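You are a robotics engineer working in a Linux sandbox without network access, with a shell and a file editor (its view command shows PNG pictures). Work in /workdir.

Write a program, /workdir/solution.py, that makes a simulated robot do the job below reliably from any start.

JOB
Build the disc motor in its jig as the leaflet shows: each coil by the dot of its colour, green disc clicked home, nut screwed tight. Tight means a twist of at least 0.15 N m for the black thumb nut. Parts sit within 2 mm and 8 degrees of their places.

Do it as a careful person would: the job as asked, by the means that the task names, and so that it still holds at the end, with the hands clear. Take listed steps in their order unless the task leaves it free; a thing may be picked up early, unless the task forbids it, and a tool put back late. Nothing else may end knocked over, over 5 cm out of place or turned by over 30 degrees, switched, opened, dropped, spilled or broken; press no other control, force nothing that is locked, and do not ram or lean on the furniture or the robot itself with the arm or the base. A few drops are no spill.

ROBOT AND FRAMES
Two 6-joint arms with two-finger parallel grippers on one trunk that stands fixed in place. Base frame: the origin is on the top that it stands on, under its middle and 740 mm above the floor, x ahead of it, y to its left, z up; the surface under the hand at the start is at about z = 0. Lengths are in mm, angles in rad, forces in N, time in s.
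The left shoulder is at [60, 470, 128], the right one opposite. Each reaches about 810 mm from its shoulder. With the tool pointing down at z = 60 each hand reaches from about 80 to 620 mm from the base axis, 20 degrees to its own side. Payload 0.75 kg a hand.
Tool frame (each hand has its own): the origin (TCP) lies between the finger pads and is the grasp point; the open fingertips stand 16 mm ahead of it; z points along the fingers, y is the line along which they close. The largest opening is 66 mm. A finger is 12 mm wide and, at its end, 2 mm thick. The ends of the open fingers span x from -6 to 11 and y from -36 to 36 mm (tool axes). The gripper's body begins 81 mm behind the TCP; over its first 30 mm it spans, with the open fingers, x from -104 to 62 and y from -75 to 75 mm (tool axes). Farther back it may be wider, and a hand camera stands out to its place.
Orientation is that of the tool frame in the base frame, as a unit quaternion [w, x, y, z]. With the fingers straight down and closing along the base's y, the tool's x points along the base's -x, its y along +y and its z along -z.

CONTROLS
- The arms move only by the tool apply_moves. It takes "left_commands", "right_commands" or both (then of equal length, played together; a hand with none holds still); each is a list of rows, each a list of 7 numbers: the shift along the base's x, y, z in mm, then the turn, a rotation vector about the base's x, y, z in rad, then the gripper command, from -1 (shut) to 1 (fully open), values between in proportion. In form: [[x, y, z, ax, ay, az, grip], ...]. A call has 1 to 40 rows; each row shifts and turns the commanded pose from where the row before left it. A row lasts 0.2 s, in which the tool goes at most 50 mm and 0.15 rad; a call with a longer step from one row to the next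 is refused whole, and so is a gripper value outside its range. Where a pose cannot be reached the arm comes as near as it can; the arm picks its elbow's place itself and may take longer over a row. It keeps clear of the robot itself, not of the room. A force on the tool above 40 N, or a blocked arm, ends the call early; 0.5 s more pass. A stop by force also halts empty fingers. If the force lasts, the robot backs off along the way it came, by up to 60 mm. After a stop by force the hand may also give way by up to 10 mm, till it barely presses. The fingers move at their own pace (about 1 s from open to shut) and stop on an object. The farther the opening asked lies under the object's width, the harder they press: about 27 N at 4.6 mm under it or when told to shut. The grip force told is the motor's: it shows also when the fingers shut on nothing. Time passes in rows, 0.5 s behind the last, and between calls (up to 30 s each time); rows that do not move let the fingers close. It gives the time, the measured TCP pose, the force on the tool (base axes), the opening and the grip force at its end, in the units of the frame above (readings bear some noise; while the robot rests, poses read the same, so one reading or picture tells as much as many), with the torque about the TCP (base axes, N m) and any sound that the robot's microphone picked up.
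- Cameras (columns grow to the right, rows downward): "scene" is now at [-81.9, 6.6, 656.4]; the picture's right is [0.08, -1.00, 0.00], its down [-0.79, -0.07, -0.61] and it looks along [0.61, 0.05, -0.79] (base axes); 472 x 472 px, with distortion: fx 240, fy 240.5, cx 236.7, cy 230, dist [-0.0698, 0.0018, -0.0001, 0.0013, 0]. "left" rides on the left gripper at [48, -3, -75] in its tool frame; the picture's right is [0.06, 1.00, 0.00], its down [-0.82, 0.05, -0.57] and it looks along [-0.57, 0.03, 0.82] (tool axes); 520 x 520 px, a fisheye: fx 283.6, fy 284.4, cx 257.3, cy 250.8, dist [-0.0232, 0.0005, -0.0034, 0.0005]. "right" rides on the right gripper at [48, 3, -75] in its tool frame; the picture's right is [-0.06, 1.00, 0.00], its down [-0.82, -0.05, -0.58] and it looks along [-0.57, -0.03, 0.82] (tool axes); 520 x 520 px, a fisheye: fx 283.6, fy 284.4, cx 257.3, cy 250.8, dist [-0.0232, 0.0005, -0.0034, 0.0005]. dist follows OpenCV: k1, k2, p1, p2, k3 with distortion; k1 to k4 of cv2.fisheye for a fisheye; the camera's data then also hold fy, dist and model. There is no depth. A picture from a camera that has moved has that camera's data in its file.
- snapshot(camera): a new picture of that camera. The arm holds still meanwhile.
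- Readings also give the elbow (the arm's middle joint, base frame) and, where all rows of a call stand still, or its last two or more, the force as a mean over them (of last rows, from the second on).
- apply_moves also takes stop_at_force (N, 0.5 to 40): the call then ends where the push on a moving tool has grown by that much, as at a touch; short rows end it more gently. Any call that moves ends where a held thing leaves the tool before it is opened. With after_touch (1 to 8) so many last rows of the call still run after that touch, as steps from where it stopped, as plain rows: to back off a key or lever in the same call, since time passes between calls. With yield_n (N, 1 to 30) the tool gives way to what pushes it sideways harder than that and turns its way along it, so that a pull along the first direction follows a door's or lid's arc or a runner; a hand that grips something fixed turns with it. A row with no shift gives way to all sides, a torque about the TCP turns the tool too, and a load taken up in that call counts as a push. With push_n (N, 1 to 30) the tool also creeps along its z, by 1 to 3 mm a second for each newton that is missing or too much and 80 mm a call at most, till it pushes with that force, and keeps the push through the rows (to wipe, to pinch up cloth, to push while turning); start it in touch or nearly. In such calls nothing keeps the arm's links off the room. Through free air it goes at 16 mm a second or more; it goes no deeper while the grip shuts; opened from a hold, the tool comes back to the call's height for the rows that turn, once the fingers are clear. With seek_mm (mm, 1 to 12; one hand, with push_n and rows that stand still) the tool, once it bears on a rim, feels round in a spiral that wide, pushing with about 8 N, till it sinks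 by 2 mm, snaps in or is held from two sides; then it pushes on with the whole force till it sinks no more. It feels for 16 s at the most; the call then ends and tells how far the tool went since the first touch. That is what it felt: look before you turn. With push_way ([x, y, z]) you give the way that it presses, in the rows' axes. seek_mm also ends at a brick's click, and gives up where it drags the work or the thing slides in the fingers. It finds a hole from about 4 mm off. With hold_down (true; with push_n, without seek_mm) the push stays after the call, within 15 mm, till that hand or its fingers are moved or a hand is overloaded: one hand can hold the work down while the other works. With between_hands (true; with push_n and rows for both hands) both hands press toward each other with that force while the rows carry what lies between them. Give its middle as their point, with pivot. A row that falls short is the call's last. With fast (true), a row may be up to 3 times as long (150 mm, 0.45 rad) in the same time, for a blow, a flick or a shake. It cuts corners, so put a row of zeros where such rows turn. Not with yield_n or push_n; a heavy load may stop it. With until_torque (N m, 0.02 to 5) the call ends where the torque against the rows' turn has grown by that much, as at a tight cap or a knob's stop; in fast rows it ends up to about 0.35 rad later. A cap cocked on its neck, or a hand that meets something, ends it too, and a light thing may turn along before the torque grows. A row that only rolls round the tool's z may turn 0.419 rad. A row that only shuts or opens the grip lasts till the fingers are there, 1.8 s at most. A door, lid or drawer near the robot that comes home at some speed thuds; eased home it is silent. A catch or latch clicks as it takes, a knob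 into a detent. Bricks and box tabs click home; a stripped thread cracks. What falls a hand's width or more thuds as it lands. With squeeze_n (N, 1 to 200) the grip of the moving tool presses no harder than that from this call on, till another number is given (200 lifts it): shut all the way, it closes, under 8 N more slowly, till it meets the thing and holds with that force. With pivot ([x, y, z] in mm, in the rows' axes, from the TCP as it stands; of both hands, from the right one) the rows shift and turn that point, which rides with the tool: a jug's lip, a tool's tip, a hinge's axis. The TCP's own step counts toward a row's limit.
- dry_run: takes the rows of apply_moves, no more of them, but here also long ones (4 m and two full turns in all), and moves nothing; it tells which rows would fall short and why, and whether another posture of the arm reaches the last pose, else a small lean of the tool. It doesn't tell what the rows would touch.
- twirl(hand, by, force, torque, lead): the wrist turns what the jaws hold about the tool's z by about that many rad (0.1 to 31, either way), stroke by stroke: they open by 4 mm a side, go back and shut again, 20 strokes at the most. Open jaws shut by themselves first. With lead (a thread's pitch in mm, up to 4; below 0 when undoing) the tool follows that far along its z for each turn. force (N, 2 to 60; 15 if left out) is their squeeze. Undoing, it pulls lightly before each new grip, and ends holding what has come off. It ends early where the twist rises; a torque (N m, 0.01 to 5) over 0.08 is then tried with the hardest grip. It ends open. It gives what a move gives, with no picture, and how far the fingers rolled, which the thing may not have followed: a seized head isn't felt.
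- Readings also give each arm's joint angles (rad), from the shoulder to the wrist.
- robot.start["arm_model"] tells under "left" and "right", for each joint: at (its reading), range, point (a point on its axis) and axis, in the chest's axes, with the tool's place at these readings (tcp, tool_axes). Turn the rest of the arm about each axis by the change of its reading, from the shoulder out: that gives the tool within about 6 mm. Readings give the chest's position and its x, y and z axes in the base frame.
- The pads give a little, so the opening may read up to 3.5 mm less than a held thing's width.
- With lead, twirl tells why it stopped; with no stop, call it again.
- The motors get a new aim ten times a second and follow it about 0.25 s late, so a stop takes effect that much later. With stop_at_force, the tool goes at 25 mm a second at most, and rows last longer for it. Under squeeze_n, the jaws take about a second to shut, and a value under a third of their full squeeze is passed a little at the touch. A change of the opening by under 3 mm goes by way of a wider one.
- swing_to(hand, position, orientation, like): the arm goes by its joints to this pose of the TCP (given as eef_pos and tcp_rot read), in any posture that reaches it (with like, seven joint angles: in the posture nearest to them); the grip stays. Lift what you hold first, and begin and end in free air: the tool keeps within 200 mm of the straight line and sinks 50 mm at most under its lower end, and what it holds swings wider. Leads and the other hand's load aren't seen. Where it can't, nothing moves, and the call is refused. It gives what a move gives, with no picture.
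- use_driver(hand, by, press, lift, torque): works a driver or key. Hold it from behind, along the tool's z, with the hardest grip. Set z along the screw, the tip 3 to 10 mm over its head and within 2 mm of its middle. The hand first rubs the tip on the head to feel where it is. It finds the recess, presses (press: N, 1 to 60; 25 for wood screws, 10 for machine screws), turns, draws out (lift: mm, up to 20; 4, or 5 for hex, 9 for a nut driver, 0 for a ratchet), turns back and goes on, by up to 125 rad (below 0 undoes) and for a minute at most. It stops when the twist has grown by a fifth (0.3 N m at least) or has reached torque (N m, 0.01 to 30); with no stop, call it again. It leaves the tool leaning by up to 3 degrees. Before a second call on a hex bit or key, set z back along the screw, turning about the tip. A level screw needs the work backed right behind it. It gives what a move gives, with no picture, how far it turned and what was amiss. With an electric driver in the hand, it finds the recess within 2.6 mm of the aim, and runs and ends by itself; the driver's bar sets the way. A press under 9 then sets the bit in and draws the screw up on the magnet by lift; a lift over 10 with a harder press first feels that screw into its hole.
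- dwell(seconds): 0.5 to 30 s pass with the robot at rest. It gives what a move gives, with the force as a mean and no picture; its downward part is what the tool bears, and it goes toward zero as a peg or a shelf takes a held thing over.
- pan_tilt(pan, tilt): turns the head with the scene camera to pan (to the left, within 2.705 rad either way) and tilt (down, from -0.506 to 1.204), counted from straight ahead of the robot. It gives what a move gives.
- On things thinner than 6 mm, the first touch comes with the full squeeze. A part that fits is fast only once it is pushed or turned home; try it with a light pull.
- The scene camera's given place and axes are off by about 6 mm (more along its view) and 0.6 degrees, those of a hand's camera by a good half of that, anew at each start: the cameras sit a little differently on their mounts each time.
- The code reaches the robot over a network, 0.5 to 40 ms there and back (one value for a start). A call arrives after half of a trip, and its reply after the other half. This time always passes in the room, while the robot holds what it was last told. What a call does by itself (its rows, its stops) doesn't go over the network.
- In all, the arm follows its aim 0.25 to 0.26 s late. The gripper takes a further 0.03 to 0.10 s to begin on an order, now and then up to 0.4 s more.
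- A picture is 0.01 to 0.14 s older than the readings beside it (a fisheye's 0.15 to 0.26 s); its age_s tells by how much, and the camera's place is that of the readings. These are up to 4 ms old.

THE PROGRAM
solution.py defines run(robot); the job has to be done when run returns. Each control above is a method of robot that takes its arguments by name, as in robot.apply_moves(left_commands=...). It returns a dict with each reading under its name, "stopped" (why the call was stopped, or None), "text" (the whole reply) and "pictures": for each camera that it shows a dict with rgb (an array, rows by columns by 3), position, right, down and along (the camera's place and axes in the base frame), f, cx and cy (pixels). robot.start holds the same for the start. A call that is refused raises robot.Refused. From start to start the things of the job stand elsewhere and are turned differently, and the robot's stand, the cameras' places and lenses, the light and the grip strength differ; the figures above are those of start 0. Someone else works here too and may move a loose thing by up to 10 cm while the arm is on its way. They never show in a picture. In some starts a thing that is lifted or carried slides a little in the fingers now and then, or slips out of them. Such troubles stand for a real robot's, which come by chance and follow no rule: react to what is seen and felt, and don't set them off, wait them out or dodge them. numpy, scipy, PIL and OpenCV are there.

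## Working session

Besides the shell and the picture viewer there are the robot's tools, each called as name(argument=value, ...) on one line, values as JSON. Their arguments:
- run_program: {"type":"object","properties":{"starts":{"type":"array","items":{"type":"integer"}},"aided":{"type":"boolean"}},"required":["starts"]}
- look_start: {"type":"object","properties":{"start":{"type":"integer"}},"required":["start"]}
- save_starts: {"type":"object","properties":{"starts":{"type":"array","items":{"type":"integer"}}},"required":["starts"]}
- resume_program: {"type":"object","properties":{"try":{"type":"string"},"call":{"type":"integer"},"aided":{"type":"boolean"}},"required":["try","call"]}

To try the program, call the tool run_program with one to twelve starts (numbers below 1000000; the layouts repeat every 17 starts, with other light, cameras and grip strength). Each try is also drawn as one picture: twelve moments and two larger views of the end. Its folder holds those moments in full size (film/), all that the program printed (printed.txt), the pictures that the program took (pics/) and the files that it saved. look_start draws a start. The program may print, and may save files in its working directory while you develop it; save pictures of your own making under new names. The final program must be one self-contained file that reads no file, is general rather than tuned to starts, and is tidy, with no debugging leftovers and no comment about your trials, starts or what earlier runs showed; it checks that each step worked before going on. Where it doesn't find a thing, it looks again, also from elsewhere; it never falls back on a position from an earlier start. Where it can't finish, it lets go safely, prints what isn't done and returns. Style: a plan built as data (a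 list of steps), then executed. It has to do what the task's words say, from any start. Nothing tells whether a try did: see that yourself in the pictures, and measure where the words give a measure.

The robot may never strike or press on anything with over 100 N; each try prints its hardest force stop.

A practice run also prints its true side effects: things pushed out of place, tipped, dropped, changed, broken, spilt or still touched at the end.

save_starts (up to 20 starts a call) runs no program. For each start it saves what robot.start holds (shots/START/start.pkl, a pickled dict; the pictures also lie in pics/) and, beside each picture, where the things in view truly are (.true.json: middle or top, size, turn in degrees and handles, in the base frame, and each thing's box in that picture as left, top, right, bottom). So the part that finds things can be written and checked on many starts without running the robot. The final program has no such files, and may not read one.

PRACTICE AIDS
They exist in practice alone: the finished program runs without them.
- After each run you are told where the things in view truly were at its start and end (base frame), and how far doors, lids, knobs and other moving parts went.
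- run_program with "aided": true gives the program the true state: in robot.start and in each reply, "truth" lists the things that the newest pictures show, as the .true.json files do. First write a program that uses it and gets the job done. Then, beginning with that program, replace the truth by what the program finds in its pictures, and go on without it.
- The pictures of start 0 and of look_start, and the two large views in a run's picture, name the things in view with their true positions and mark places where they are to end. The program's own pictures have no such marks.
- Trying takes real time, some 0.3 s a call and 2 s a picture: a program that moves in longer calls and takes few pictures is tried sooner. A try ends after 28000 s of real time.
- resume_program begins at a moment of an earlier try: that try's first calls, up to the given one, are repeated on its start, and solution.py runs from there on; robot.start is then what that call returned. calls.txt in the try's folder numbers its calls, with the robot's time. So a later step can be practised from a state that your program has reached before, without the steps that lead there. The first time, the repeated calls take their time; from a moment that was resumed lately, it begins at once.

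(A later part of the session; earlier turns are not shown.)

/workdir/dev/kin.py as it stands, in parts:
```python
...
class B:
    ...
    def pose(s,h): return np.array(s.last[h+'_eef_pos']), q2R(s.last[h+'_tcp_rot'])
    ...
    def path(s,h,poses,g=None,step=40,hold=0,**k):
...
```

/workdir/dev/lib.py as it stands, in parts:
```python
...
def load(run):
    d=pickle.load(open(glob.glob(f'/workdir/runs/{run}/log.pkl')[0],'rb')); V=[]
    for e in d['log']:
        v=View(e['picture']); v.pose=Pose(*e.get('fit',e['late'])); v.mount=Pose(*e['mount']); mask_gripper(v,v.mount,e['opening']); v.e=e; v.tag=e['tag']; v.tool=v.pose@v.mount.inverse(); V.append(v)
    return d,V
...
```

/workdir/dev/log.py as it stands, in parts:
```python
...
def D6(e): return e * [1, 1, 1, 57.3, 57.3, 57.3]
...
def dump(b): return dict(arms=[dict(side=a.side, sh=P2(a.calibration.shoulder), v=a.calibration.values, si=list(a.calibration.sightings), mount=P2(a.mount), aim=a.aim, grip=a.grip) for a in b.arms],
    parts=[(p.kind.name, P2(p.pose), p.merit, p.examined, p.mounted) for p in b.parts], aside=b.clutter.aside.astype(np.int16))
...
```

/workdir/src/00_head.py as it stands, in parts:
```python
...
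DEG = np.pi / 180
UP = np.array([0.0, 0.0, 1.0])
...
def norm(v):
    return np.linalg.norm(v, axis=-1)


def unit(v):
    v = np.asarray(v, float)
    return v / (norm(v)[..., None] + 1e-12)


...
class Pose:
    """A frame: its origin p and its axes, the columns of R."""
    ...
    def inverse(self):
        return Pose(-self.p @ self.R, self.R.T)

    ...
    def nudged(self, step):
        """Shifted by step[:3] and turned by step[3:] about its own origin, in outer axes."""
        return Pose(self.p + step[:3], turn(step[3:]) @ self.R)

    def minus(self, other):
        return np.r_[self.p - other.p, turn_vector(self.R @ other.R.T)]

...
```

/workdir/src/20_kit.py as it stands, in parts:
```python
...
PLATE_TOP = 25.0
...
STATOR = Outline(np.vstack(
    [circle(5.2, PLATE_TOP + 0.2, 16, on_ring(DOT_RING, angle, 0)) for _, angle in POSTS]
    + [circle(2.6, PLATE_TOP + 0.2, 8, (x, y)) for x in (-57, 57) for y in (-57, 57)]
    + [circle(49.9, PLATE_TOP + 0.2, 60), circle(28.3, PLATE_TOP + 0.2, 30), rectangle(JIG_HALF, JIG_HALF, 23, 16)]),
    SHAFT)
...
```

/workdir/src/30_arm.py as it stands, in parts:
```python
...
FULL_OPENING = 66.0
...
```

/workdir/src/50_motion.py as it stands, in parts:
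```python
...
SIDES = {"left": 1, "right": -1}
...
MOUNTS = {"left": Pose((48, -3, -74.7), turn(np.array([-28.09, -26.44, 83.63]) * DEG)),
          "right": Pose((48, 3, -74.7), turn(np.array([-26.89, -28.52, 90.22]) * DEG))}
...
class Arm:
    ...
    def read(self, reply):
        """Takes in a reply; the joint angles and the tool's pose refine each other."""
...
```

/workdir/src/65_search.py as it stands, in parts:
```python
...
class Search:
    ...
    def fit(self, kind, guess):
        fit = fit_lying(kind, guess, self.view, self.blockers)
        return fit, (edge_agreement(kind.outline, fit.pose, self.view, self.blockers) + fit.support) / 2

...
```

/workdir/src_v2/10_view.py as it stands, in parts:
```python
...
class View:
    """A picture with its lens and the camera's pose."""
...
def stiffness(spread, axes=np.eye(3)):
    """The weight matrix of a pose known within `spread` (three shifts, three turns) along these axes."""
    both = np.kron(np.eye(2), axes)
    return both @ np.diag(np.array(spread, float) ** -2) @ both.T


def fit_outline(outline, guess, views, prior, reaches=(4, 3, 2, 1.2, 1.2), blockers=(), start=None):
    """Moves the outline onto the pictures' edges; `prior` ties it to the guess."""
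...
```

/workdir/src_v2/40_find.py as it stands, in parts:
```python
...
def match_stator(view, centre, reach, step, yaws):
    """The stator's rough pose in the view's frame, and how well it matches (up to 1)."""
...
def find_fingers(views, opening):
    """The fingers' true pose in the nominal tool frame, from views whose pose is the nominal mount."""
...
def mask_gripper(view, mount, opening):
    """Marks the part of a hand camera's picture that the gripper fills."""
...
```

```bash
cd /workdir && ls dev runs && cat dev/log.py dev/drop.py dev/lib.py dev/build.py dev/n.sh dev/ed.py
```

```text
dev:
a1.py
a10.py
a2.py
a3.py
a4.py
a5.py
a6.py
a7.py
a8.py
a9.py
b1.py
b10.py
b11.py
b2.py
b3.py
b4.py
b5.py
b6.py
b7.py
b8.py
b9.py
base0.py
build.py
c1.py
cam.py
d1.py
d10.py
d11.py
d12.py
d13.py
d14.py
d2.py
d3.py
d4.py
d5.py
d6.py
d7.py
d8.py
d9.py
drop.py
e1.py
e2.py
e3.py
e4.py
e5.py
ed.py
h1.py
k1.py
kin.py
layouts.py
lib.py
log.py
mont.py
mv.py
n.sh
odd.py
probe.py
resume.py
s1.py
sets.pkl
shape.py
sim.py
torque.py
v1.py
v2.py
views0.pkl
x1.py
x2.py

runs:
002_start0
003_start0
004_start0
005_start0
006_start0
007_start3
007_start7
008_start0
009_start0
010_start8
011_start3
012_start3
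013_start3
014_start20
015_start15
015_start37
015_start7
016_start15
017_start15
018_start8
019_start8
020_start8
021_start8
022_start0
022_start1
022_start11
022_start2
022_start4
022_start8
023_start20
024_start20
025_start5
025_start7
025_start9
026_start0
026_start1
026_start11
026_start12
026_start2
026_start4
026_start6
026_start8
027_start0
028_start17
028_start18
028_start19
028_start21
028_start25
028_start27
028_start28
028_start30
028_start31
028_start32
028_start33
028_start54
029_start11
029_start12
029_start15
029_start16
029_start3
029_start4
029_start5
029_start6
029_start7
029_start9
import pickle, traceback
np.set_printoptions(precision=1, suppress=True, linewidth=200)
LOG = []; NOTES = open('notes.txt', 'w')
TAG = ['']
TRUTH = {}
def D6(e): return e * [1, 1, 1, 57.3, 57.3, 57.3]
_picture = Arm.picture
class Tap:
    def __init__(s, robot):
        s._r = robot; s.start = robot.start; s.Refused = robot.Refused; s.n = 0; s.last = None
    def __getattr__(s, name):
        def call(**k):
            if _time.time() - T0 > CAP: raise TimeoutError('dev cap')
            s.n += 1; s.last = getattr(s._r, name)(**k); return s.last
        return call
def picture(self):
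    v = _picture(self); r = self.robot.last
    v.entry = dict(side=self.side, picture=r['pictures'][self.side], q=self.q.copy(), pose=(v.pose.p, v.pose.R), opening=self.opening, tag=TAG[0],
                    mount=(self.mount.p, self.mount.R), truth=r.get('truth'), call=self.robot.n, notes=[])
    LOG.append(v.entry)
    return v
Arm.picture = picture
def save(b):
    for e in LOG:
        e['late'] = e['pose']
        for a in b.arms:
            if a.side == e['side']: P = a.calibration.tool(e['q']) @ a.mount; e['late'] = (P.p, P.R)
    pickle.dump(dict(log=LOG, moves=MOVES, truth=b.robot.start.get('truth'), cal={a.side: a.calibration.values for a in b.arms}), open('log.pkl', 'wb'))
_sight = Bench.sight_stator
def sight(self, arm, view, *a, **k):
    t = arm.tool; ok = _sight(self, arm, view, *a, **k)
    if ok: view.entry['fit'] = (view.pose.p, view.pose.R)
    if VERBOSE: print('  sight', arm.side[0], ok, D6((view.pose @ arm.mount.inverse()).minus(t)), file=NOTES)
    return ok
Bench.sight_stator = sight
VERBOSE = True; CAP = 2700
MOVES = []
_send = Arm.send
def send(self, aims, **k):
    a0, q0 = self.aim.copy(), self.q.copy(); ok = _send(self, aims, **k); r = self.reply
    MOVES.append(dict(side=self.side, a0=a0, q0=q0, aims=np.array(aims), q=self.q.copy(), k=k, call=self.robot.n, tag=TAG[0], grip=self.grip, opening=self.opening,
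                      force=r[self.side + '_wrist_force'], moment=r[self.side + '_moment'], text=r['text'], stopped=r['stopped'], time=r['time'], tool=(self.tool.p, self.tool.R)))
    return ok
Arm.send = send
def note(self, what, *vals, view=None, kind=None, hold=None):
    if view is not None: view.entry.update(kind=kind.name, hold=(hold.p, hold.R))
    if VERBOSE: print(' ', self.robot.n, what, *[D6(v) if np.shape(v) == (6,) else v if isinstance(v, (str, bool)) else np.round(v, 2) for v in vals], file=NOTES, flush=True)
Bench.note = note
NAMES = {'red motor coil': COILS['red'], 'yellow motor coil': COILS['yellow'], 'blue motor coil': COILS['blue'], 'steel thrust bearing': BEARING,
         'motor rotor': ROTOR, 'brass collar': COLLAR, 'green contact disc': DISC, 'black thumb nut': NUT}
def true_parts(truth, S=None):
    if S is None: S = np.array([t for t in truth if t['name'] == 'motor stator'][0]['centre']) * [1, 1, 0]
    return [Part(NAMES[t['name']], Pose((*(t['centre'] - S)[:2], t['foot_top_z'][0]), rot_z(t['yaw'] * DEG))) for t in truth if t['name'] in NAMES], S
def extra(r): return ' | '.join(l for l in r['text'].split('\n') if not l.startswith(('left_', 'right_', 'chest', 'head', 'time', 'left joints', 'right joints')))

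import time as _time
T0 = _time.time(); STATES = {}; BENCH = []
def P2(p): return (p.p, p.R)
def dump(b): return dict(arms=[dict(side=a.side, sh=P2(a.calibration.shoulder), v=a.calibration.values, si=list(a.calibration.sightings), mount=P2(a.mount), aim=a.aim, grip=a.grip) for a in b.arms],
    parts=[(p.kind.name, P2(p.pose), p.merit, p.examined, p.mounted) for p in b.parts], aside=b.clutter.aside.astype(np.int16))
_co = Mounting.carry_out
def carry_out(self):
    TAG[0] = self.kind.name; self.bench.note('STEP', self.kind.name, round(_time.time() - T0)); _co(self)
Mounting.carry_out = carry_out
_ca = Mounting.carry
def carry(self, parts):
    STATES[self.bench.robot.n] = dump(self.bench); return _ca(self, parts)
Mounting.carry = carry
_init = Bench.__init__
def init(self, robot): _init(self, robot); BENCH.append(self)
Bench.__init__ = init
_run = run
def run(robot):
    try: _run(Tap(robot))
    except Exception: print(traceback.format_exc()[-900:])
    save(BENCH[0]); pickle.dump(STATES, open('states.pkl', 'wb')); NOTES.flush()
    print(round(_time.time() - T0), 's;', '; '.join(l.strip().replace('SETBACK ', '')[:32] for l in open('notes.txt') if 'SETBACK' in l), '; seeks', open('notes.txt').read().count('SEEK'))
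RNG = np.random.default_rng(); DROP = [0]
_bring = Mounting.bring
def bring(self, target):
    DROP[0] = not getattr(self, 'dropped', 0) and RNG.random() < (0.3 if self.kind.keyed else 0.5)
    self.dropped = getattr(self, 'dropped', 0) or DROP[0]
    return _bring(self, target)
Mounting.bring = bring
_send2 = Arm.send
def send2(self, aims, **k):
    if not DROP[0]: return _send2(self, aims, **k)
    DROP[0] = 0; i = RNG.integers(1, max(len(aims) - 4, 2))
    _send2(self, aims[:i]); self.grip = self.opening + 9; _send2(self, aims[i:i + 3]); self.grip = 0; _send2(self, 2 * [self.aim])
    BENCH[0].note('SETBACK DROP', TAG[0][:4]); return False
Arm.send = send2
CAP = 3300
import glob,pickle,json,sys,time
for _f in sorted(glob.glob('/workdir/src/[0-9]*.py')): exec(compile(open(_f).read(),_f,'exec'))
np.set_printoptions(precision=2, suppress=True, linewidth=200)
def tile(ims,cols,out='/workdir/pics/m1.png'):
    h=max(m.shape[0] for m in ims); w=max(m.shape[1] for m in ims)
    W=np.zeros((h*((len(ims)+cols-1)//cols),w*cols,3),np.uint8)
    for i,m in enumerate(ims):
        if m.ndim==2: m=np.repeat(m[...,None],3,2)
        W[i//cols*h:i//cols*h+m.shape[0],i%cols*w:i%cols*w+m.shape[1]]=np.clip(m,0,255)
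    cv2.imwrite(out,W[...,::-1])
def crop(view,centre,half=50,size=250,pts=(),text='',gamma=0.8):
    c=view.project(centre) if len(centre)==3 else np.array(centre,float); k=size/(2*half)
    M=np.array([[-k,0,size/2+k*c[0]],[0,-k,size/2+k*c[1]]])
    m=cv2.warpAffine((255*(view.rgb/255)**gamma).astype(np.uint8),M,(size,size),flags=cv2.INTER_CUBIC)
    for P,col in zip(pts,[(255,0,255),(0,255,0),(0,255,255)]):
        for u in view.project(P)@M[:,:2].T+M[:,2]:
            if abs(u).max()<2000: cv2.circle(m,(int(u[0]*16),int(u[1]*16)),9,col,-1,cv2.LINE_AA,4)
    for i,t in enumerate(text.split('\n')): cv2.putText(m,t,(2,11+12*i),0,0.38,(255,255,0),1,cv2.LINE_AA)
    return m
def load(run):
    d=pickle.load(open(glob.glob(f'/workdir/runs/{run}/log.pkl')[0],'rb')); V=[]
    for e in d['log']:
        v=View(e['picture']); v.pose=Pose(*e.get('fit',e['late'])); v.mount=Pose(*e['mount']); mask_gripper(v,v.mount,e['opening']); v.e=e; v.tag=e['tag']; v.tool=v.pose@v.mount.inverse(); V.append(v)
    return d,V
def D6(e): return e*[1,1,1,57.3,57.3,57.3]
NAMES = {'red motor coil': COILS['red'], 'yellow motor coil': COILS['yellow'], 'blue motor coil': COILS['blue'], 'steel thrust bearing': BEARING,
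         'motor rotor': ROTOR, 'brass collar': COLLAR, 'green contact disc': DISC, 'black thumb nut': NUT}
def truths(d,v):
    S=np.array([t for t in d['truth'] if t['name']=='motor stator'][0]['centre'])*[1,1,0]
    return [dict(t,c=t['centre']-S,kind=NAMES[t['name']]) for t in v.e['truth'] if t['name'] in NAMES]
def clutter_of(s):
    st=pickle.load(open(f'/workdir/shots/{int(s)%17}/start.pkl','rb')); v=View(st['pictures']['scene'])
    board,_=match_stator(v,(350,0),200,3,np.arange(-12,12.1,3)*DEG); v.pose=board.inverse()@v.pose; return Clutter(v)
ORDER=[DISC,ROTOR,COLLAR,*COILS.values(),BEARING,NUT]
def bench_of(run,call=None):
    S=pickle.load(open(f'/workdir/runs/{run}/states.pkl','rb')); s=S[min(S,key=lambda k:abs(k-(call or 0)))]
    b=Bench(None); b.clutter=Clutter.__new__(Clutter); b.clutter.aside=s['aside'].astype(float); b.calls=list(S)
    for x in s['arms']:
        a=Arm.__new__(Arm); a.side=x['side']; a.sign=SIDES[a.side]; a.shoulder=SHOULDER*[1,a.sign,1]; a.calibration=Calibration(Pose(*x['sh'])); a.calibration.values=x['v']; a.mount=Pose(*x['mount']); b.arms.append(a)
    b.parts=[Part([k for k in KINDS if k.name==n][0],Pose(*p),*r) for n,p,*r in s['parts']]
    return b
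import glob,sys
parts=[open(f).read().rstrip('\n') for f in sorted(glob.glob('/workdir/src/[0-9]*.py'))]
parts+=[open('/workdir/dev/'+f).read().rstrip('\n') for f in sys.argv[1:]]
src='\n\n\n'.join(parts)+'\n'
compile(src,'solution.py','exec')
open('/workdir/solution.py','w').write(src); print(len(src.split('\n')),'lines')
#!/bin/bash
awk -v a=$2 -v b=$3 '$1>=a && $1<=b' /workdir/runs/$1/notes.txt | grep -v -E "^ *sight" | sed 's/ | stopped in row.*//; s/the \(left\|right\) tool went since the first touch//' | cut -c1-${4:-150}
def sub(p,old,new):
    p='/workdir/'+p; s=open(p).read(); assert s.count(old)==1,(p,old,s.count(old)); open(p,'w').write(s.replace(old,new))
def between(p,a,b,new):
    p='/workdir/'+p; s=open(p).read(); i=s.index(a); j=s.index(b,i) if b else len(s); open(p,'w').write(s[:i]+new+s[j:])
```

```bash
cd /workdir && python dev/build.py log.py && cat > dev/f1.py <<'E'
exec(open('/workdir/dev/lib.py').read())
import os
out=[]
for r in sorted(glob.glob('/workdir/runs/02[5-9]*')):
    if not os.path.exists(r+'/log.pkl'): continue
    d=pickle.load(open(r+'/log.pkl','rb'))
    for side in SIDES:
        es=[e for e in d['log'] if e['side']==side and e['tag']=='']
        # 2 snag pictures, then finger picture, then first view
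        es=es[2:6]
        if len(es)<4: continue
        out.append((os.path.basename(r),side,es))
pickle.dump(out,open('/workdir/dev/first.pkl','wb'))
for r,side,es in out:
    row=[]
    for e in es[1:]:
        row.append(D6(Pose(*e['fit']).minus(Pose(*e['pose']))).round(0) if 'fit' in e else None)
    m=Pose(*es[1]['mount']).minus(MOUNTS[side])
    print(r,side,[e['call'] for e in es],'mount',D6(m).round(1)[:3],row[0],[x is not None for x in row])
E
python dev/f1.py
```

```text
1942 lines
025_start5 left [11, 12, 14, 16] mount [2.1 0.3 1.9] [ 17. -13.  -3.   1.  -0.  -1.] [True, True, True]
025_start5 right [19, 20, 22, 24] mount [ 1.1 -0.9  1. ] [ 10. -10.  -3.   1.  -3.   1.] [True, True, True]
025_start7 left [11, 12, 14, 16] mount [0.9 1.3 1.6] [-7. -2. -2.  2. -1. -1.] [True, True, True]
025_start7 right [19, 20, 22, 24] mount [-4.1 -0.7  1.4] [-9.  1. -3. -2. -3.  2.] [True, True, True]
025_start9 left [11, 12, 14, 16] mount [ 4.2 -2.9 -4.9] [-9. -5.  4. -2.  2.  4.] [True, True, True]
025_start9 right [19, 20, 22, 24] mount [-5.3  1.3  3.2] [ 0.  4. -1. -2. -1. -2.] [True, True, True]
026_start0 left [11, 12, 14, 16] mount [ 0.8  1.5 -0.7] [10. 12.  1.  0.  1. -2.] [True, True, True]
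026_start0 right [19, 20, 22, 24] mount [-0.4  0.9 -3.3] [10.  6. -2. -2. -1.  2.] [True, True, True]
026_start1 left [11, 12, 14, 16] mount [-0.2  0.   1.3] [-6.  1. -2. -0. -0.  2.] [True, True, True]
026_start1 right [19, 20, 22, 24] mount [-1.3  0.9  2.2] [-5.  6. -1. -0. -2.  2.] [True, True, True]
026_start11 left [11, 12, 14, 16] mount [ 0.6 -0.9  3.8] [ 2. -2. -3.  1. -1. -2.] [True, True, True]
026_start11 right [19, 20, 22, 24] mount [ 3.2  0.1 -7. ] [  6. -12.   1.   1.   3.   2.] [True, True, True]
026_start12 left [11, 12, 14, 16] mount [ 1.9  4.1 -4.7] [-5.  3. -2.  1. -0. -2.] [True, True, True]
026_start12 right [19, 20, 22, 24] mount [-4.6  1.2  1.2] [-7.  1. -0. -2.  0. -2.] [True, True, True]
026_start2 left [11, 12, 14, 16] mount [-2.1  1.6 -1.5] [-2.  6.  0.  0. -1.  1.] [True, True, True]
026_start2 right [19, 20, 22, 24] mount [ 4.7  2.  -3.3] [-0.  7. -0.  1.  0. -0.] [True, True, True]
026_start4 left [11, 12, 14, 16] mount [-2.2 -1.8 -1.5] [-6.  0. -2.  1. -3. -1.] [True, True, True]
026_start4 right [19, 20, 22, 24] mount [-2.7 -3.4  2.3] [-4.  7. -1.  0. -3.  6.] [True, True, True]
026_start6 left [11, 12, 14, 16] mount [-0.5  0.4  2. ] [ 0. -8. -1. -0.  0.  3.] [True, True, True]
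026_start6 right [19, 20, 22, 24] mount [-4.5  0.5 -1.3] [-2.  1. -2.  1. -2.  2.] [True, True, True]
026_start8 left [10, 11, 13, 15] mount [-0.8  1.   4. ] [-5.  6. -2. -2.  3.  2.] [True, True, True]
028_start17 left [11, 12, 14, 16] mount [-0.3 -0.4 -3.4] [ 4.  6.  2.  0.  1. -2.] [True, True, True]
028_start17 right [19, 20, 22, 24] mount [ 2.6 -2.4 -1.4] [ 5. -1. -2. -2. -0.  3.] [True, True, True]
028_start18 left [11, 12, 14, 16] mount [ 2.6 -0.1 -0.4] [ 8.  9. -2. -0. -1.  2.] [True, True, True]
028_start18 right [19, 20, 22, 24] mount [-2.5 -0.1 -4.2] [10. 14. -1. -0. -2.  2.] [True, True, True]
028_start19 left [11, 12, 14, 16] mount [-3.5  3.2  5.4] [10. -9. -1.  0. -2.  1.] [True, True, True]
028_start19 right [19, 20, 22, 24] mount [ 1.7  3.2 -1.5] [12. -8. -2.  1.  0. -0.] [True, True, True]
028_start21 left [11, 12, 14, 16] mount [-0.6  0.6 -6.6] [ 7. -0. -3.  1. -2. -1.] [True, True, True]
028_start21 right [19, 20, 22, 24] mount [-2.5 -0.6 -4.4] [ 7.  6. -2.  0. -3.  6.] [True, True, True]
028_start25 left [10, 11, 13, 15] mount [ 0.2 -0.1 -0.9] [-2. -3. -2. -2.  3.  2.] [True, True, True]
028_start27 left [11, 12, 14, 16] mount [-1.2 -0.4  1.7] [-4.  0.  2. -2.  2. -1.] [True, True, True]
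028_start27 right [19, 20, 22, 24] mount [-2.9  1.3  5.3] [-7. -2.  0.  0.  0. -1.] [True, True, True]
028_start28 left [11, 12, 14, 16] mount [ 1.8 -1.1  0.1] [17. -2. -3.  1. -1. -2.] [True, True, True]
028_start28 right [19, 20, 22, 24] mount [-2.6  0.4 -1.3] [ 21. -12.   1.   1.   4.   2.] [True, True, True]
028_start30 left [11, 12, 14, 16] mount [ 0.9  1.9 -1.4] [-2. -3. -1. -2.  1.  3.] [True, True, True]
028_start30 right [19, 20, 22, 24] mount [ 0.5 -3.8  5.7] [ 9. -5.  1. -3. -0.  2.] [True, True, True]
028_start31 left [11, 12, 14, 16] mount [-1.1  0.2 -1.1] [10. 12.  0.  2.  2.  1.] [True, True, True]
028_start31 right [19, 20, 22, 24] mount [ 2.1  0.3 -5. ] [ 6.  4.  0. -1.  1.  1.] [True, True, True]
028_start32 left [11, 12, 14, 16] mount [-1.9 -1.   1.2] [-15.   9.  -4.  -2.   1.   3.] [True, True, True]
028_start32 right [19, 20, 22, 24] mount [ 0.7 -0.4 -0.9] [-11.  18.  -2.  -1.  -3.   1.] [True, True, True]
028_start33 left [11, 12, 14, 16] mount [-0.9  1.4 -0.4] [-11.  -7.  -0.  -2.  -1.   6.] [True, True, True]
028_start33 right [19, 20, 22, 24] mount [-0.2 -0.   0.5] [-0. -3.  1. -1.  1. -0.] [True, True, True]
028_start54 left [11, 12, 14, 16] mount [-1.2  0.   3.6] [ 1.  3. -2.  0. -0. -7.] [True, True, True]
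028_start54 right [19, 20, 22, 24] mount [1.7 2.4 1.5] [-6. -2.  2.  2.  3. -2.] [True, True, True]
029_start11 left [11, 12, 14, 16] mount [ 0.7 -0.9  3.8] [ 2. -2. -3.  1. -1. -2.] [True, True, True]
029_start11 right [19, 20, 22, 24] mount [ 3.2  0.1 -7. ] [  6. -12.   1.   1.   4.   2.] [True, True, True]
029_start12 left [11, 12, 14, 16] mount [ 1.9  4.1 -4.7] [-5.  3. -2.  1. -0. -2.] [True, True, True]
029_start12 right [19, 20, 22, 24] mount [-4.3  1.3  0.6] [-7.  1. -1. -2.  0. -2.] [True, True, True]
029_start15 left [11, 12, 14, 16] mount [-0.4  1.   3.3] [-3. -3. -4. -3.  1.  3.] [True, True, True]
029_start15 right [19, 20, 22, 24] mount [-0.9 -4.  -0.2] [ 1.  5. -2. -1. -3.  1.] [True, True, True]
029_start16 left [11, 12, 14, 16] mount [-2.7 -0.2 -1.7] [ -2. -11.  -1.  -1.  -1.   6.] [True, True, True]
029_start16 right [19, 20, 22, 24] mount [ 0.3 -1.   2.5] [ 9. -7.  2. -1.  1. -0.] [True, True, True]
029_start3 left [11, 12, 14, 16] mount [ 1.1  1.1 -1.3] [14.  9. -2.  0. -0. -7.] [True, True, True]
029_start3 right [19, 20, 22, 24] mount [ 2.6 -0.7 -0.5] [ 7.  3.  1.  3.  3. -1.] [True, True, True]
029_start4 left [11, 12, 14, 16] mount [-2.2 -1.8 -1.5] [-5.  0. -2.  1. -2. -1.] [True, True, True]
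029_start4 right [19, 20, 22, 24] mount [-2.7 -3.4  2.1] [-4.  7. -1.  0. -3.  6.] [True, True, True]
029_start5 left [11, 12, 14, 16] mount [2.1 0.3 1.9] [ 17. -13.  -3.   0.  -0.  -1.] [True, True, True]
029_start5 right [19, 20, 22, 24] mount [ 1.1 -0.9  1. ] [ 10. -10.  -3.   1.  -3.   1.] [True, True, True]
029_start6 left [11, 12, 14, 16] mount [-0.5  0.4  2. ] [ 0. -8. -2. -0.  0.  3.] [True, True, True]
029_start6 right [19, 20, 22, 24] mount [-4.5  0.4 -1.3] [-2.  0. -2.  2. -2.  2.] [True, True, True]
029_start7 left [11, 12, 14, 16] mount [0.9 1.3 1.7] [-7. -2. -2.  2. -1. -1.] [True, True, True]
029_start7 right [19, 20, 22, 24] mount [-4.1 -0.7  1.4] [-10.   1.  -3.  -2.  -3.   2.] [True, True, True]
029_start9 left [11, 12, 14, 16] mount [ 4.1 -2.9 -4.9] None [False, False, False]
029_start9 right [19, 20, 22, 24] mount [-5.3  1.3  3.3] [ 0.  4. -1. -2. -1. -2.] [True, True, True]
```

```bash
cd /workdir && cat > dev/f2.py <<'E'
exec(open('/workdir/dev/lib.py').read())
out=pickle.load(open('/workdir/dev/first.pkl','rb'))
rng=np.random.default_rng(0)
def old(view):
    guess,_=match_stator(view,(0,0),45,1.5,np.arange(-9,9.1,1.5)*DEG)
    return fit_outline(STATOR, guess, [view], stiffness(3 * [4] + 3 * [0.03]), (5, 4, 3, 2, 1.2, 1.2))
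def new(view):
    guess,_=match_stator(view,(0,0),60,1.5,np.arange(-14,14.1,2)*DEG)
    centre=Pose(PLATE_TOP*UP); c=guess@centre
    sight=unit(c.p-view.pose.p)
    fits=[fit_outline(STATOR, c.nudged(np.r_[d*sight,a,b,0])@centre.inverse(), [view], stiffness(3*[10]+3*[0.06]), (7,5,4,3,2,1.2)) for d in (-8,0,8) for a in (-.05,0,.05) for b in (-.05,0,.05)]
    guess=max(fits,key=lambda f:f.evidence).pose
    f=fit_outline(STATOR, guess, [view], stiffness(3 * [4] + 3 * [0.03]), (5, 4, 3, 2, 1.2, 1.2)); f.n=sum(norm(x.pose.minus(f.pose)[:3])<1.5 for x in fits); return f
res=[]
for r,side,es in out[int(sys.argv[1])::3]:
    for e in es[1:]:
        if 'fit' not in e: continue
        v=View(e['picture']); mask_gripper(v,Pose(*e['mount']),e['opening']); T=Pose(*e['fit'])
        n=rng.normal(size=6)*[10,10,4,.04,.04,.07]
        v.pose=T.nudged(n); row=[]
        for f in (old,new):
            t=time.time(); fit=f(v); err=(fit.pose.inverse()@v.pose).minus(T)
            row+=[norm(err[:3]),fit.support,time.time()-t]
        res.append(row+[fit.n])
        if row[3]>2 or row[4]<.6: print(r,side,D6(n),np.round(row,2))
res=np.array(res); print(len(res),'old bad',(res[:,0]>2.5).sum(),'accepted bad',((res[:,0]>2.5)&(res[:,1]>.5)).sum(),'new bad',(res[:,3]>2.5).sum(),np.percentile(res[:,4],[0,10,50]),res[:,[2,5]].mean(0),np.percentile(res[:,6],[0,10,50]))
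E
python dev/f2.py 0 & python dev/f2.py 1; wait
```

```text
66 old bad 9 accepted bad 1 new bad 0 [0.7  0.74 0.78] [0.15 0.6 ] [ 0. 13. 21.]
025_start9 left [ 4.12 10.43 -0.51  3.13 -1.52  1.41] [ 6.14  0.43  0.13 10.35  0.76  0.55]
63 old bad 15 accepted bad 3 new bad 1 [0.72 0.75 0.78] [0.16 0.63] [ 1.   8.2 21. ]
```

```bash
cd /workdir && cat > dev/f3.py <<'E'
exec(open('/workdir/dev/lib.py').read())
out=pickle.load(open('/workdir/dev/first.pkl','rb'))
R=[]
for r,side,es in out:
    vs=[]
    for e in es[1:]:
        v=View(e['picture']); v.pose=MOUNTS[side]; v.open[:]=1; vs.append(v)
    fa=find_fingers(vs,FULL_OPENING); fs=[find_fingers([v],FULL_OPENING) for v in vs]
    d=np.array([f.pose.p-fa.pose.p for f in fs])
    R.append([fa.support,*[f.support for f in fs],*np.abs(d).max(0),*d[0]])
    if np.abs(d).max()>0.6 or fa.support<0.6: print(r,side,np.round(R[-1],2))
R=np.array(R); print(np.percentile(R,[0,10,50,90,100],axis=0))
E
python dev/f3.py; for r in 029_start12:535:560 029_start11:650:680; do IFS=: read a b c <<< $r; dev/n.sh $a $b $c 330; echo; done
```

```text
[[ 0.92  0.91  0.89  0.88  0.    0.    0.01 -0.04 -0.06 -0.1 ]
 [ 0.94  0.93  0.93  0.92  0.01  0.01  0.01 -0.02 -0.04 -0.04]
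 [ 0.95  0.95  0.95  0.95  0.02  0.03  0.04  0.   -0.01 -0.01]
 [ 0.96  0.97  0.97  0.96  0.03  0.06  0.09  0.02  0.03  0.03]
 [ 0.97  0.97  0.97  0.97  0.05  0.09  0.15  0.05  0.05  0.07]]
  535 twirl fingers rolled: 4.992 | strokes: 2 [ 0.6 -0.8 92.7] 0.34 41.4 1028.4 2.5
  540 centred [-0.8 -0.5 90.3] 1041.8
  541 twirl fingers rolled: 4.084 | strokes: 2 | stopped: the grip shut on nothing [-11.3  16.9  90.4] 1.26 0.0 1064.6 2.26
  543 centred [  5.5   8.9 113. ] 1075.4
  544 twirl fingers rolled: 0.0 | strokes: 0 | stopped: the jaws are shut, and hold nothing [ -1.1   4.  105.6] 0.54 0.0 1078.6 -2.51
  546 centred [  6.   -2.1 111.6] 1081.0
  547 twirl fingers rolled: 0.0 | strokes: 0 | stopped: the jaws are shut, and hold nothing [ -1.   -5.7 103.1] 0.41 0.0 1084.0 -2.5
  548 centred [  6.2 -12.1 112.5] 1085.3
  549 twirl fingers rolled: 0.0 | strokes: 0 | stopped: the jaws are shut, and hold nothing [ -0.7  -9.7 104. ] 0.8 0.0 1088.5 -2.5
  552 SETBACK it does not tighten
  556 seen nut [ 4.8 11.3 88. ] 0.05 0.5 False
  560 seen nut [ -2.6   0.  102.9] 41.85 0.61 True
  560 == nut right 2.45 slant 0.0 True [  0.    0.  102.9] [ 0.   0.  91.2]

  650 twirl fingers rolled: 4.992 | strokes: 2 [-0.7 -0.6 91.7] 1.39 41.3 1241.1 2.5
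  654 centred [ 0.6 -0.7 92.5] 1253.6
  655 twirl fingers rolled: 4.992 | strokes: 2 [-1.1 -1.5 92.1] 1.91 42.0 1263.5 2.5
  662 centred [-1.1 -1.4 92.9] 1278.3
  663 twirl fingers rolled: 4.084 | strokes: 2 | stopped: the grip shut on nothing [-5.7 16.2 99.5] 0.98 0.0 1307.8 2.57
  665 centred [  1.8  10.4 115.8] 1319.0
  666 twirl fingers rolled: 0.0 | strokes: 0 | stopped: the jaws are shut, and hold nothing [ -5.    6.1 109. ] 0.42 0.0 1322.0 -2.51
  667 centred [  3.5  -0.7 114.8] 1322.7
  668 twirl fingers rolled: 0.0 | strokes: 0 | stopped: the jaws are shut, and hold nothing [ -2.3   0.3 109.3] 0.67 0.0 1325.6 -2.5
  670 centred [  6.2  -2.7 113.7] 1328.0
  671 twirl fingers rolled: 0.0 | strokes: 0 | stopped: the jaws are shut, and hold nothing [ -2.2  -6.8 103.7] 1.02 0.0 1330.9 -2.51
  674 SETBACK it does not tighten
  678 seen nut [ 3.   1.7 96.3] 66.38 0.55 False
```

```bash
cd /workdir && cat dev/mv.py; dev/n.sh 029_start12 490 600 230; python dev/mv.py 029_start12 535 552; sed -n '538,544p' runs/029_start12/calls.txt | cut -c1-400
```

```text
"""mv.py RUN from to"""
exec(open('/workdir/dev/lib.py').read())
np.set_printoptions(precision=1, suppress=True, linewidth=200)
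d=pickle.load(open(f'/workdir/runs/{sys.argv[1]}/log.pkl','rb'))
for m in d['moves']:
    if int(sys.argv[2])<=m['call']<=int(sys.argv[3]):
        print(m['call'],m['side'][0],len(m['aims']),'tcp',m['tool'][0],'aim-at',D6(forward(m['aims'][-1]).minus(forward(m['q']))),'F',np.array(m['force']),'op',m['opening'],(m['stopped'] or '')[28:90])
  490 settled [ 0.4 -0.2 13.8 -0.4 -0.6 -0.1]
  490    at [ 0.4 -0.2 13.8 -0.4 -0.6 -0.1]
  491    at [-0.1 -0.5  6.7 -1.   0.   0.2]
  493 held [-0.  -0.1  0.1 -0.1  0.2  0. ] 0.73 26.1
  493    at [ 0.2 -0.5  6.7 -1.1  0.3  0.2]
  494 twirl fingers rolled: 4.992 | strokes: 5 [ -1.3   0.3 101.9] 1.94 61.5 882.8 2.02
  499 centred [ 0.3  0.  96.3] 895.4
  500 twirl fingers rolled: 4.992 | strokes: 2 [-1.2 -0.9 96.6] 0.54 42.0 905.6 2.51
  505 centred [ 0.3  0.  97. ] 919.2
  506 twirl fingers rolled: 4.992 | strokes: 2 [-0.9  0.3 97.6] 1.4 41.4 929.4 2.51
  510 centred [-0.6  0.1 93.2] 942.4
  511 twirl fingers rolled: 4.992 | strokes: 2 [ 0.8 -1.1 93.1] 0.34 42.0 952.6 2.48
  516 centred [-0.3 -0.8 94.7] 966.1
  517 twirl fingers rolled: 4.992 | strokes: 2 [-0.2  0.6 95.1] 0.26 41.4 976.3 2.51
  525 centred [ 1.4  0.6 92.7] 992.2
  526 twirl fingers rolled: 4.992 | strokes: 2 [ 0.6  0.2 94.3] 1.19 42.0 1002.4 2.53
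  534 centred [ 0.5 -1.2 92.7] 1018.3
  535 twirl fingers rolled: 4.992 | strokes: 2 [ 0.6 -0.8 92.7] 0.34 41.4 1028.4 2.5
  540 centred [-0.8 -0.5 90.3] 1041.8
  541 twirl fingers rolled: 4.084 | strokes: 2 | stopped: the grip shut on nothing [-11.3  16.9  90.4] 1.26 0.0 1064.6 2.26
  543 centred [  5.5   8.9 113. ] 1075.4
  544 twirl fingers rolled: 0.0 | strokes: 0 | stopped: the jaws are shut, and hold nothing [ -1.1   4.  105.6] 0.54 0.0 1078.6 -2.51
  546 centred [  6.   -2.1 111.6] 1081.0
  547 twirl fingers rolled: 0.0 | strokes: 0 | stopped: the jaws are shut, and hold nothing [ -1.   -5.7 103.1] 0.41 0.0 1084.0 -2.5
  548 centred [  6.2 -12.1 112.5] 1085.3
  549 twirl fingers rolled: 0.0 | strokes: 0 | stopped: the jaws are shut, and hold nothing [ -0.7  -9.7 104. ] 0.8 0.0 1088.5 -2.5
  552 SETBACK it does not tighten
  556 seen nut [ 4.8 11.3 88. ] 0.05 0.5 False
  560 seen nut [ -2.6   0.  102.9] 41.85 0.61 True
  560 == nut right 2.45 slant 0.0 True [  0.    0.  102.9] [ 0.   0.  91.2]
  562 hover [-1.2 -1.1 -0.7 -0.1 -0.  -0. ] 0.68
  568 at part [ 0.6  2.3 -5.1  0.1 -0.1 -0.1]
  571 twirl fingers rolled: 1.012 | strokes: 2 | stopped: the grip shut on nothing [-12.1  10.   84. ] 2.79 16.5 1160.0 1.6
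  576 centred [-0.3 -1.9 91. ] 1172.0
  577 twirl fingers rolled: 0.087 | strokes: 2 | stopped: the twist at the wrist rose to the torque asked for [-3.4  1.9 88.2] 0.88 41.4 1184.7 -1.92
537 r 50 tcp [  3.7  -0.6 110.2] aim-at [-3.4  0.1 -1.4  0.9  0.7  0.8] F [4.2 5.2 1. ] op 48.3 
538 r 1 tcp [ -0.5  -2.2 106.8] aim-at [ -1.9  -1.  -10.1  -0.7   1.1   0.1] F [0.1 0.5 1.8] op 48.3 
539 r 1 tcp [ -0.7  -2.2 104.4] aim-at [-1.   1.  -7.6 -0.1  0.8 -0.3] F [-2.1 -3.5 -0.1] op 48.3 
540 r 1 tcp [ -0.6  -0.2 106.3] aim-at [ 0.   1.   7.2  1.1 -0.3  0.2] F [ 3.4  5.  -0.6] op 48.3 
543 r 48 tcp [  5.2   8.2 129. ] aim-at [-16.7   8.8 -22.8  -1.4   1.7   1.9] F [ 1.3 -4.4 15.8] op 46.8 
545 r 1 tcp [  6.2  -2.3 128.4] aim-at [-7.3  6.1 -6.8 -0.1  0.4  0.4] F [-0.1 -8.8  5.3] op 47.1 
546 r 3 tcp [  5.8  -2.5 127.6] aim-at [-10.3   4.9 -24.6  -1.8   1.    0.3] F [ 1.2 -9.7 16.9] op 46.8 
548 r 1 tcp [  6.1 -12.1 128.5] aim-at [-7.1  6.5 -9.5 -0.3  0.5  0.9] F [ -0.7 -11.4  11.2] op 46.5 
550 r 3 tcp [  9.3 -14.3 133.6] aim-at [-10.    4.9 -13.8  -1.2   1.3   1. ] F [ 3.9 -7.   9.5] op 64.5 
551 r 2 tcp [  9.3 -14.3 133.6] aim-at [-10.    4.9 -13.8  -1.2   1.3   1. ] F [ 4.3 -7.4  9.8] op 64.5 
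552 r 8 tcp [-15.2   6.7 160.1] aim-at [ 16.7 -13.3  -3.5  -1.4  -0.3  -1.9] F [-4.4 -7.1 -2.7] op 66.0 
538 1040.3 s apply_moves
539 1041.1 s apply_moves
540 1041.8 s apply_moves
541 1064.6 s twirl
542 1073.2 s apply_moves
543 1075.4 s apply_moves
544 1078.6 s twirl
```

```bash
cd /workdir && grep -h "twirl" runs/02[5-9]*/notes.txt | grep stopped | sed 's/.*stopped: //; s/\[.*//' | sed 's/[0-9.]\+/N/g' | sort | uniq -c; grep "twirl" runs/02[89]*/notes.txt | grep -v "jaws are shut" | grep stopped | cut -c6-260
```

```text
      5 the grip shut on nothing 
      8 the jaws are shut, and hold nothing 
     25 the twist at the wrist rose to the torque asked for 
028_start17/notes.txt:  420 twirl fingers rolled: 2.81 | strokes: 3 | stopped: the twist at the wrist rose to the torque asked for [ 4.7  5.5 84. ] 0.81 41.9 778.5 1.48
028_start18/notes.txt:  473 twirl fingers rolled: 0.733 | strokes: 2 | stopped: the twist at the wrist rose to the torque asked for [ 1.3 -7.4 90.4] 1.52 63.2 937.5 -0.75
028_start19/notes.txt:  458 twirl fingers rolled: 3.299 | strokes: 3 | stopped: the twist at the wrist rose to the torque asked for [-10.7  16.4  89.8] 1.72 42.2 884.7 2.14
028_start27/notes.txt:  422 twirl fingers rolled: 1.868 | strokes: 2 | stopped: the grip shut on nothing [-11.2 -17.3  88.5] 2.55 0.0 823.5 -0.05
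028_start27/notes.txt:  437 twirl fingers rolled: 0.0 | strokes: 2 | stopped: the twist at the wrist rose to the torque asked for [-0.1 -1.1 90. ] 1.27 41.6 873.8 -2.4
028_start28/notes.txt:  520 twirl fingers rolled: 3.246 | strokes: 3 | stopped: the twist at the wrist rose to the torque asked for [ 2.1  1.8 89.7] 1.8 66.0 1021.0 -0.26
028_start30/notes.txt:  465 twirl fingers rolled: 3.595 | strokes: 3 | stopped: the twist at the wrist rose to the torque asked for [ 0.6  0.5 86.6] 0.52 65.9 872.8 0.05
028_start31/notes.txt:  461 twirl fingers rolled: 4.102 | strokes: 2 | stopped: the grip shut on nothing [ 4.7 18.7 91.8] 0.3 0.0 857.7 2.91
028_start31/notes.txt:  470 twirl fingers rolled: 0.524 | strokes: 2 | stopped: the twist at the wrist rose to the torque asked for [-2.6  0.9 91.5] 0.31 42.5 896.0 -2.2
028_start32/notes.txt:  403 twirl fingers rolled: 3.194 | strokes: 3 | stopped: the twist at the wrist rose to the torque asked for [-10.3   6.   84.3] 0.45 62.9 752.2 1.4
028_start33/notes.txt:  398 twirl fingers rolled: 3.595 | strokes: 3 | stopped: the twist at the wrist rose to the torque asked for [-3.3 -0.  89. ] 0.89 42.6 757.0 0.41
028_start54/notes.txt:  390 twirl fingers rolled: 3.229 | strokes: 3 | stopped: the twist at the wrist rose to the torque asked for [-0.7  1.1 86.3] 0.68 63.0 745.8 0.96
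029_start11/notes.txt:  663 twirl fingers rolled: 4.084 | strokes: 2 | stopped: the grip shut on nothing [-5.7 16.2 99.5] 0.98 0.0 1307.8 2.57
029_start11/notes.txt:  691 twirl fingers rolled: 0.541 | strokes: 2 | stopped: the twist at the wrist rose to the torque asked for [-4.7 -2.9 87.2] 4.01 41.3 1385.8 0.5
029_start12/notes.txt:  541 twirl fingers rolled: 4.084 | strokes: 2 | stopped: the grip shut on nothing [-11.3  16.9  90.4] 1.26 0.0 1064.6 2.26
029_start12/notes.txt:  571 twirl fingers rolled: 1.012 | strokes: 2 | stopped: the grip shut on nothing [-12.1  10.   84. ] 2.79 16.5 1160.0 1.6
029_start12/notes.txt:  577 twirl fingers rolled: 0.087 | strokes: 2 | stopped: the twist at the wrist rose to the torque asked for [-3.4  1.9 88.2] 0.88 41.4 1184.7 -1.92
029_start15/notes.txt:  490 twirl fingers rolled: 3.665 | strokes: 3 | stopped: the twist at the wrist rose to the torque asked for [-2.3  0.2 96. ] 0.57 42.1 917.9 0.83
029_start16/notes.txt:  542 twirl fingers rolled: 4.032 | strokes: 3 | stopped: the twist at the wrist rose to the torque asked for [ 1.8  7.8 96.6] 0.93 61.5 1041.8 2.85
029_start3/notes.txt:  526 twirl fingers rolled: 4.189 | strokes: 3 | stopped: the twist at the wrist rose to the torque asked for [ 3.7 10.4 89.4] 2.28 63.6 1005.8 2.96
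029_start4/notes.txt:  718 twirl fingers rolled: 4.102 | strokes: 3 | stopped: the twist at the wrist rose to the torque asked for [ 3.9  0.4 91.4] 1.33 65.8 1364.1 1.23
029_start6/notes.txt:  572 twirl fingers rolled: 2.653 | strokes: 3 | stopped: the twist at the wrist rose to the torque asked for [-15.4  -7.4  85.5] 2.55 63.0 1046.3 0.4
029_start7/notes.txt:  462 twirl fingers rolled: 0.209 | strokes: 2 | stopped: the twist at the wrist rose to the torque asked for [ 3.3 -0.3 86.8] 0.88 41.0 877.6 -2.28
```

```bash
cd /workdir && cat dev/torque.py; cat dev/resume.py; grep -l "torque" runs/*/printed.txt; ls runs/027_start0; head -c 3000 runs/027_start0/printed.txt
```

```text
_screw = Mounting.screw
def screw(self):
    let = self.let_go
    def probe():
        a = self.arm; a.grip = 48; a.follow([np.r_[a.q[:5], 0]])
        a.settle(Pose(TIP * UP), Pose((0, 0, 92), leaning(heading(-a.tool.R[:, 0]), 0)), CLOSELY)
        for grip, ways in ((48, (1, -1)), (0, (-1,))):
            a.set_grip(grip)
            for way in ways:
                out = []
                for i in range(6 if grip else 14):
                    a.send([a.aim + [0, 0, 0, 0, 0, way * (0.012 if i < 8 else 0.05)]])
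                    out.append('%.0f:%.2f' % (1000 * a.q[5], -a.reply[a.side + '_moment'][2]))
                self.bench.note('PROBE', grip, way, ' '.join(out))
        let()
    self.let_go = probe
    try: _screw(self)
    finally: self.let_go = let
Mounting.screw = screw
"""python dev/resume.py TRY CALL [more dev files]: builds a solution that goes on from the state saved at that call."""
import sys,pickle,zlib,base64,subprocess
S=pickle.load(open(f'/workdir/runs/{sys.argv[1]}/states.pkl','rb'))
if len(sys.argv)<3 or int(sys.argv[2]) not in S: print({k:sum(p[4] for p in s['parts']) for k,s in S.items()}); sys.exit()
open('/workdir/dev/_resume.py','w').write(f'''import zlib, base64
STATE = pickle.loads(zlib.decompress(base64.b64decode({base64.b64encode(zlib.compress(pickle.dumps(S[int(sys.argv[2])])))!r})))
def _run(robot):
    b = Bench(robot); b.clutter = Clutter.__new__(Clutter); b.clutter.aside = STATE['aside'].astype(float)
    for s in STATE['arms']:
        a = Arm(robot, s['side'], Pose()); c = a.calibration; c.shoulder, c.values, c.sightings = Pose(*s['sh']), s['v'], s['si']; a.mount, a.aim, a.grip = Pose(*s['mount']), s['aim'], s['grip']; b.arms.append(a)
    b.parts = [Part([k for k in KINDS if k.name == n][0], Pose(*p), *r) for n, p, *r in STATE['parts']]
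    for step in PLAN[sum(p.mounted for p in b.parts):][:STEPS]: Mounting(b, step).carry_out()
STEPS = 11
_tap = Tap.__init__
def tap(s, robot):
    _tap(s, robot)
    if 'left_eef_pos' not in s.start: s.start = dict(s.start, **robot.dwell(seconds=0.5))
Tap.__init__ = tap
''')
subprocess.run(['python','/workdir/dev/build.py','log.py','_resume.py']+sys.argv[3:])
runs/011_start3/printed.txt
calls.txt
film
film.png
notes.txt
pics
printed.txt
probe.pkl
solution.py
500 every row is in reach
```

```bash
cd /workdir && grep PROBE runs/*/notes.txt | cut -c6-260; python - <<'E'
import pickle
d=pickle.load(open('/workdir/runs/029_start12/log.pkl','rb'))
print([m['text'] for m in d['moves'] if m['call']==540][0])
E
python dev/resume.py 028_start19; python dev/resume.py 028_start31; dev/n.sh 028_start31 405 470 200
```

```text
026_start1/notes.txt:  491 PROBE 48 1 -12:-0.02 -3:-0.02 12:-0.04 23:-0.05 34:-0.04 47:-0.05
026_start1/notes.txt:  497 PROBE 48 -1 47:-0.00 37:0.07 21:0.05 14:0.06 -3:-0.00 -10:0.06
026_start1/notes.txt:  512 PROBE 0 -1 -14:0.26 -30:0.32 -38:0.33 -49:0.34 -66:0.32 -75:0.30 -94:0.32 -96:0.35 -145:0.33 -199:0.32 -250:0.29 -300:0.26 -351:0.21 -401:0.22
026_start11/notes.txt:  442 PROBE 48 1 -16:-0.04 -5:-0.04 9:-0.03 23:-0.03 31:-0.07 44:-0.02
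026_start11/notes.txt:  448 PROBE 48 -1 44:0.06 35:0.03 19:0.04 2:-0.00 -5:0.04 -10:0.02
026_start11/notes.txt:  463 PROBE 0 -1 -23:0.12 -31:0.17 -40:0.18 -58:0.16 -66:0.29 -73:0.32 -92:0.34 -98:0.33 -148:0.34 -202:0.29 -250:0.30 -305:0.25 -350:0.20 -401:0.14
026_start12/notes.txt:  413 PROBE 48 1 -10:-0.01 2:-0.08 12:-0.03 24:-0.07 35:-0.05 49:-0.05
026_start12/notes.txt:  419 PROBE 48 -1 44:0.04 38:0.09 23:0.07 7:0.04 2:0.02 -14:0.06
026_start12/notes.txt:  434 PROBE 0 -1 -19:0.32 -24:0.27 -38:0.24 -49:0.28 -65:0.27 -79:0.24 -94:0.25 -101:0.19 -152:0.21 -206:0.12 -248:0.26 -295:0.37 -347:0.33 -396:0.31
026_start6/notes.txt:  511 PROBE 48 1 12:-0.05 21:-0.07 35:-0.02 49:-0.04 58:-0.07 72:-0.07
026_start6/notes.txt:  517 PROBE 48 -1 72:0.02 65:0.03 47:0.08 37:0.05 23:0.03 9:0.01
026_start6/notes.txt:  532 PROBE 0 -1 3:0.02 -5:0.14 -17:0.12 -31:0.15 -42:0.16 -51:0.15 -72:0.16 -79:0.22 -127:0.28 -173:0.36 -225:0.33 -278:0.28 -323:0.25 -380:0.24
time: 1041.8
left_eef_pos: [305.8, 428.5, 266.2]
left_tcp_rot: [0.008, -0.027, 1.0, -0.008]
left_wrist_force: [0.3, 0.5, 0.2]
left_moment: [-0.01, 0.0, 0.0]
left_opening: 35.1
left_grasp_force: 0.0
left_joint angles: [0.157, -0.368, 0.0, 1.817, 0.012, 1.676, 0.213]
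left_elbow: [8.0, 478.2, 429.1]
right_eef_pos: [355.7, -20.7, 109.0]
right_tcp_rot: [-0.009, 0.986, 0.164, -0.001]
right_wrist_force: [3.4, 5.0, -0.6]
right_moment: [-0.06, 0.03, 0.0]
right_opening: 48.3
right_grasp_force: 0.0
right_joint angles: [0.984, 0.684, 0.0, 0.932, 0.012, 1.511, -2.489]
right_elbow: [191.0, -274.0, 323.0]
right joints allow a turn about the tool's z of: [5.411, -0.524]
chest position: [0.1, -0.1, 128.0]
chest axes: [[1.0, 0.0, 0.0], [0.0, 1.0, 0.0], [0.0, 0.0, 1.0]]
head pan, tilt: [-0.012, 0.841]
{41: 0, 71: 1, 98: 2, 127: 3, 157: 4, 176: 4, 196: 4, 228: 5, 256: 6, 285: 7, 311: 8, 340: 9, 368: 10, 386: 10}
{41: 0, 61: 0, 91: 1, 119: 1, 147: 2, 176: 3, 200: 4, 222: 5, 245: 6, 272: 7, 303: 8, 329: 9, 363: 10, 384: 10}
  406 settled [ 0.7 -0.3 15.4 -0.3 -0.6  0. ]
  406    at [ 0.7 -0.3 15.4 -0.3 -0.6  0. ]
  407    at [ 1.   1.4  9.5 -0.4 -0.4  0.2]
  408 SEEK : [-0.5, -1.7, -3.5]
  408    at [ 0.2 -0.6  5.9 -1.1  0.5  1.2]
  410 held [-0.4  0.  -0.4 -0.  -0.1 -0. ] 0.67 25.9
  410    at [ 0.2 -0.1  6.1 -1.1  0.7  1.6]
  411 twirl fingers rolled: 4.992 | strokes: 6 [ 0.6 -0.9 95.3] 3.26 61.6 673.0 1.66
  415 centred [-0.3 -0.5 94.5] 684.0
  416 twirl fingers rolled: 4.992 | strokes: 2 [-0.7 -0.5 94.7] 1.13 41.4 694.2 2.51
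  423 centred [-0.3  0.2 93.6] 709.4
  424 twirl fingers rolled: 4.992 | strokes: 2 [-0.2  1.1 94.5] 1.12 42.1 719.5 2.51
  431 centred [ 0.7  1.  95.6] 734.6
  432 twirl fingers rolled: 4.992 | strokes: 2 [-1.9  1.1 95.9] 0.84 41.4 744.5 2.52
  439 centred [ 0.2 -0.9 94.4] 759.8
  440 twirl fingers rolled: 4.992 | strokes: 2 [ 0.2  0.1 94.5] 0.89 42.1 770.0 2.49
  447 centred [ 1.  -0.7 91.9] 784.9
  448 twirl fingers rolled: 4.992 | strokes: 2 [-0.8 -0.1 90.6] 1.64 41.4 795.1 2.51
  453 centred [ 0.3 -0.2 93.6] 808.7
  454 twirl fingers rolled: 4.992 | strokes: 2 [-0.5 -0.6 93.8] 0.75 42.1 819.1 2.5
  460 centred [ 0.7 -0.8 90.2] 833.6
  461 twirl fingers rolled: 4.102 | strokes: 2 | stopped: the grip shut on nothing [ 4.7 18.7 91.8] 0.3 0.0 857.7 2.91
  463 centred [  9.1  11.7 114.5] 870.7
  464 twirl fingers rolled: 0.0 | strokes: 0 | stopped: the jaws are shut, and hold nothing [  7.2   1.5 106.9] 1.7 0.0 873.9 -2.52
  465 centred [ 13.9  -5.8 114.8] 875.1
  466 twirl fingers rolled: 0.0 | strokes: 0 | stopped: the jaws are shut, and hold nothing [  5.5   4.1 109.8] 1.81 0.0 878.4 -2.5
  469 centred [ 0.4 -0.3 90.8] 881.4
  470 twirl fingers rolled: 0.524 | strokes: 2 | stopped: the twist at the wrist rose to the torque asked for [-2.6  0.9 91.5] 0.31 42.5 896.0 -2.2
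```

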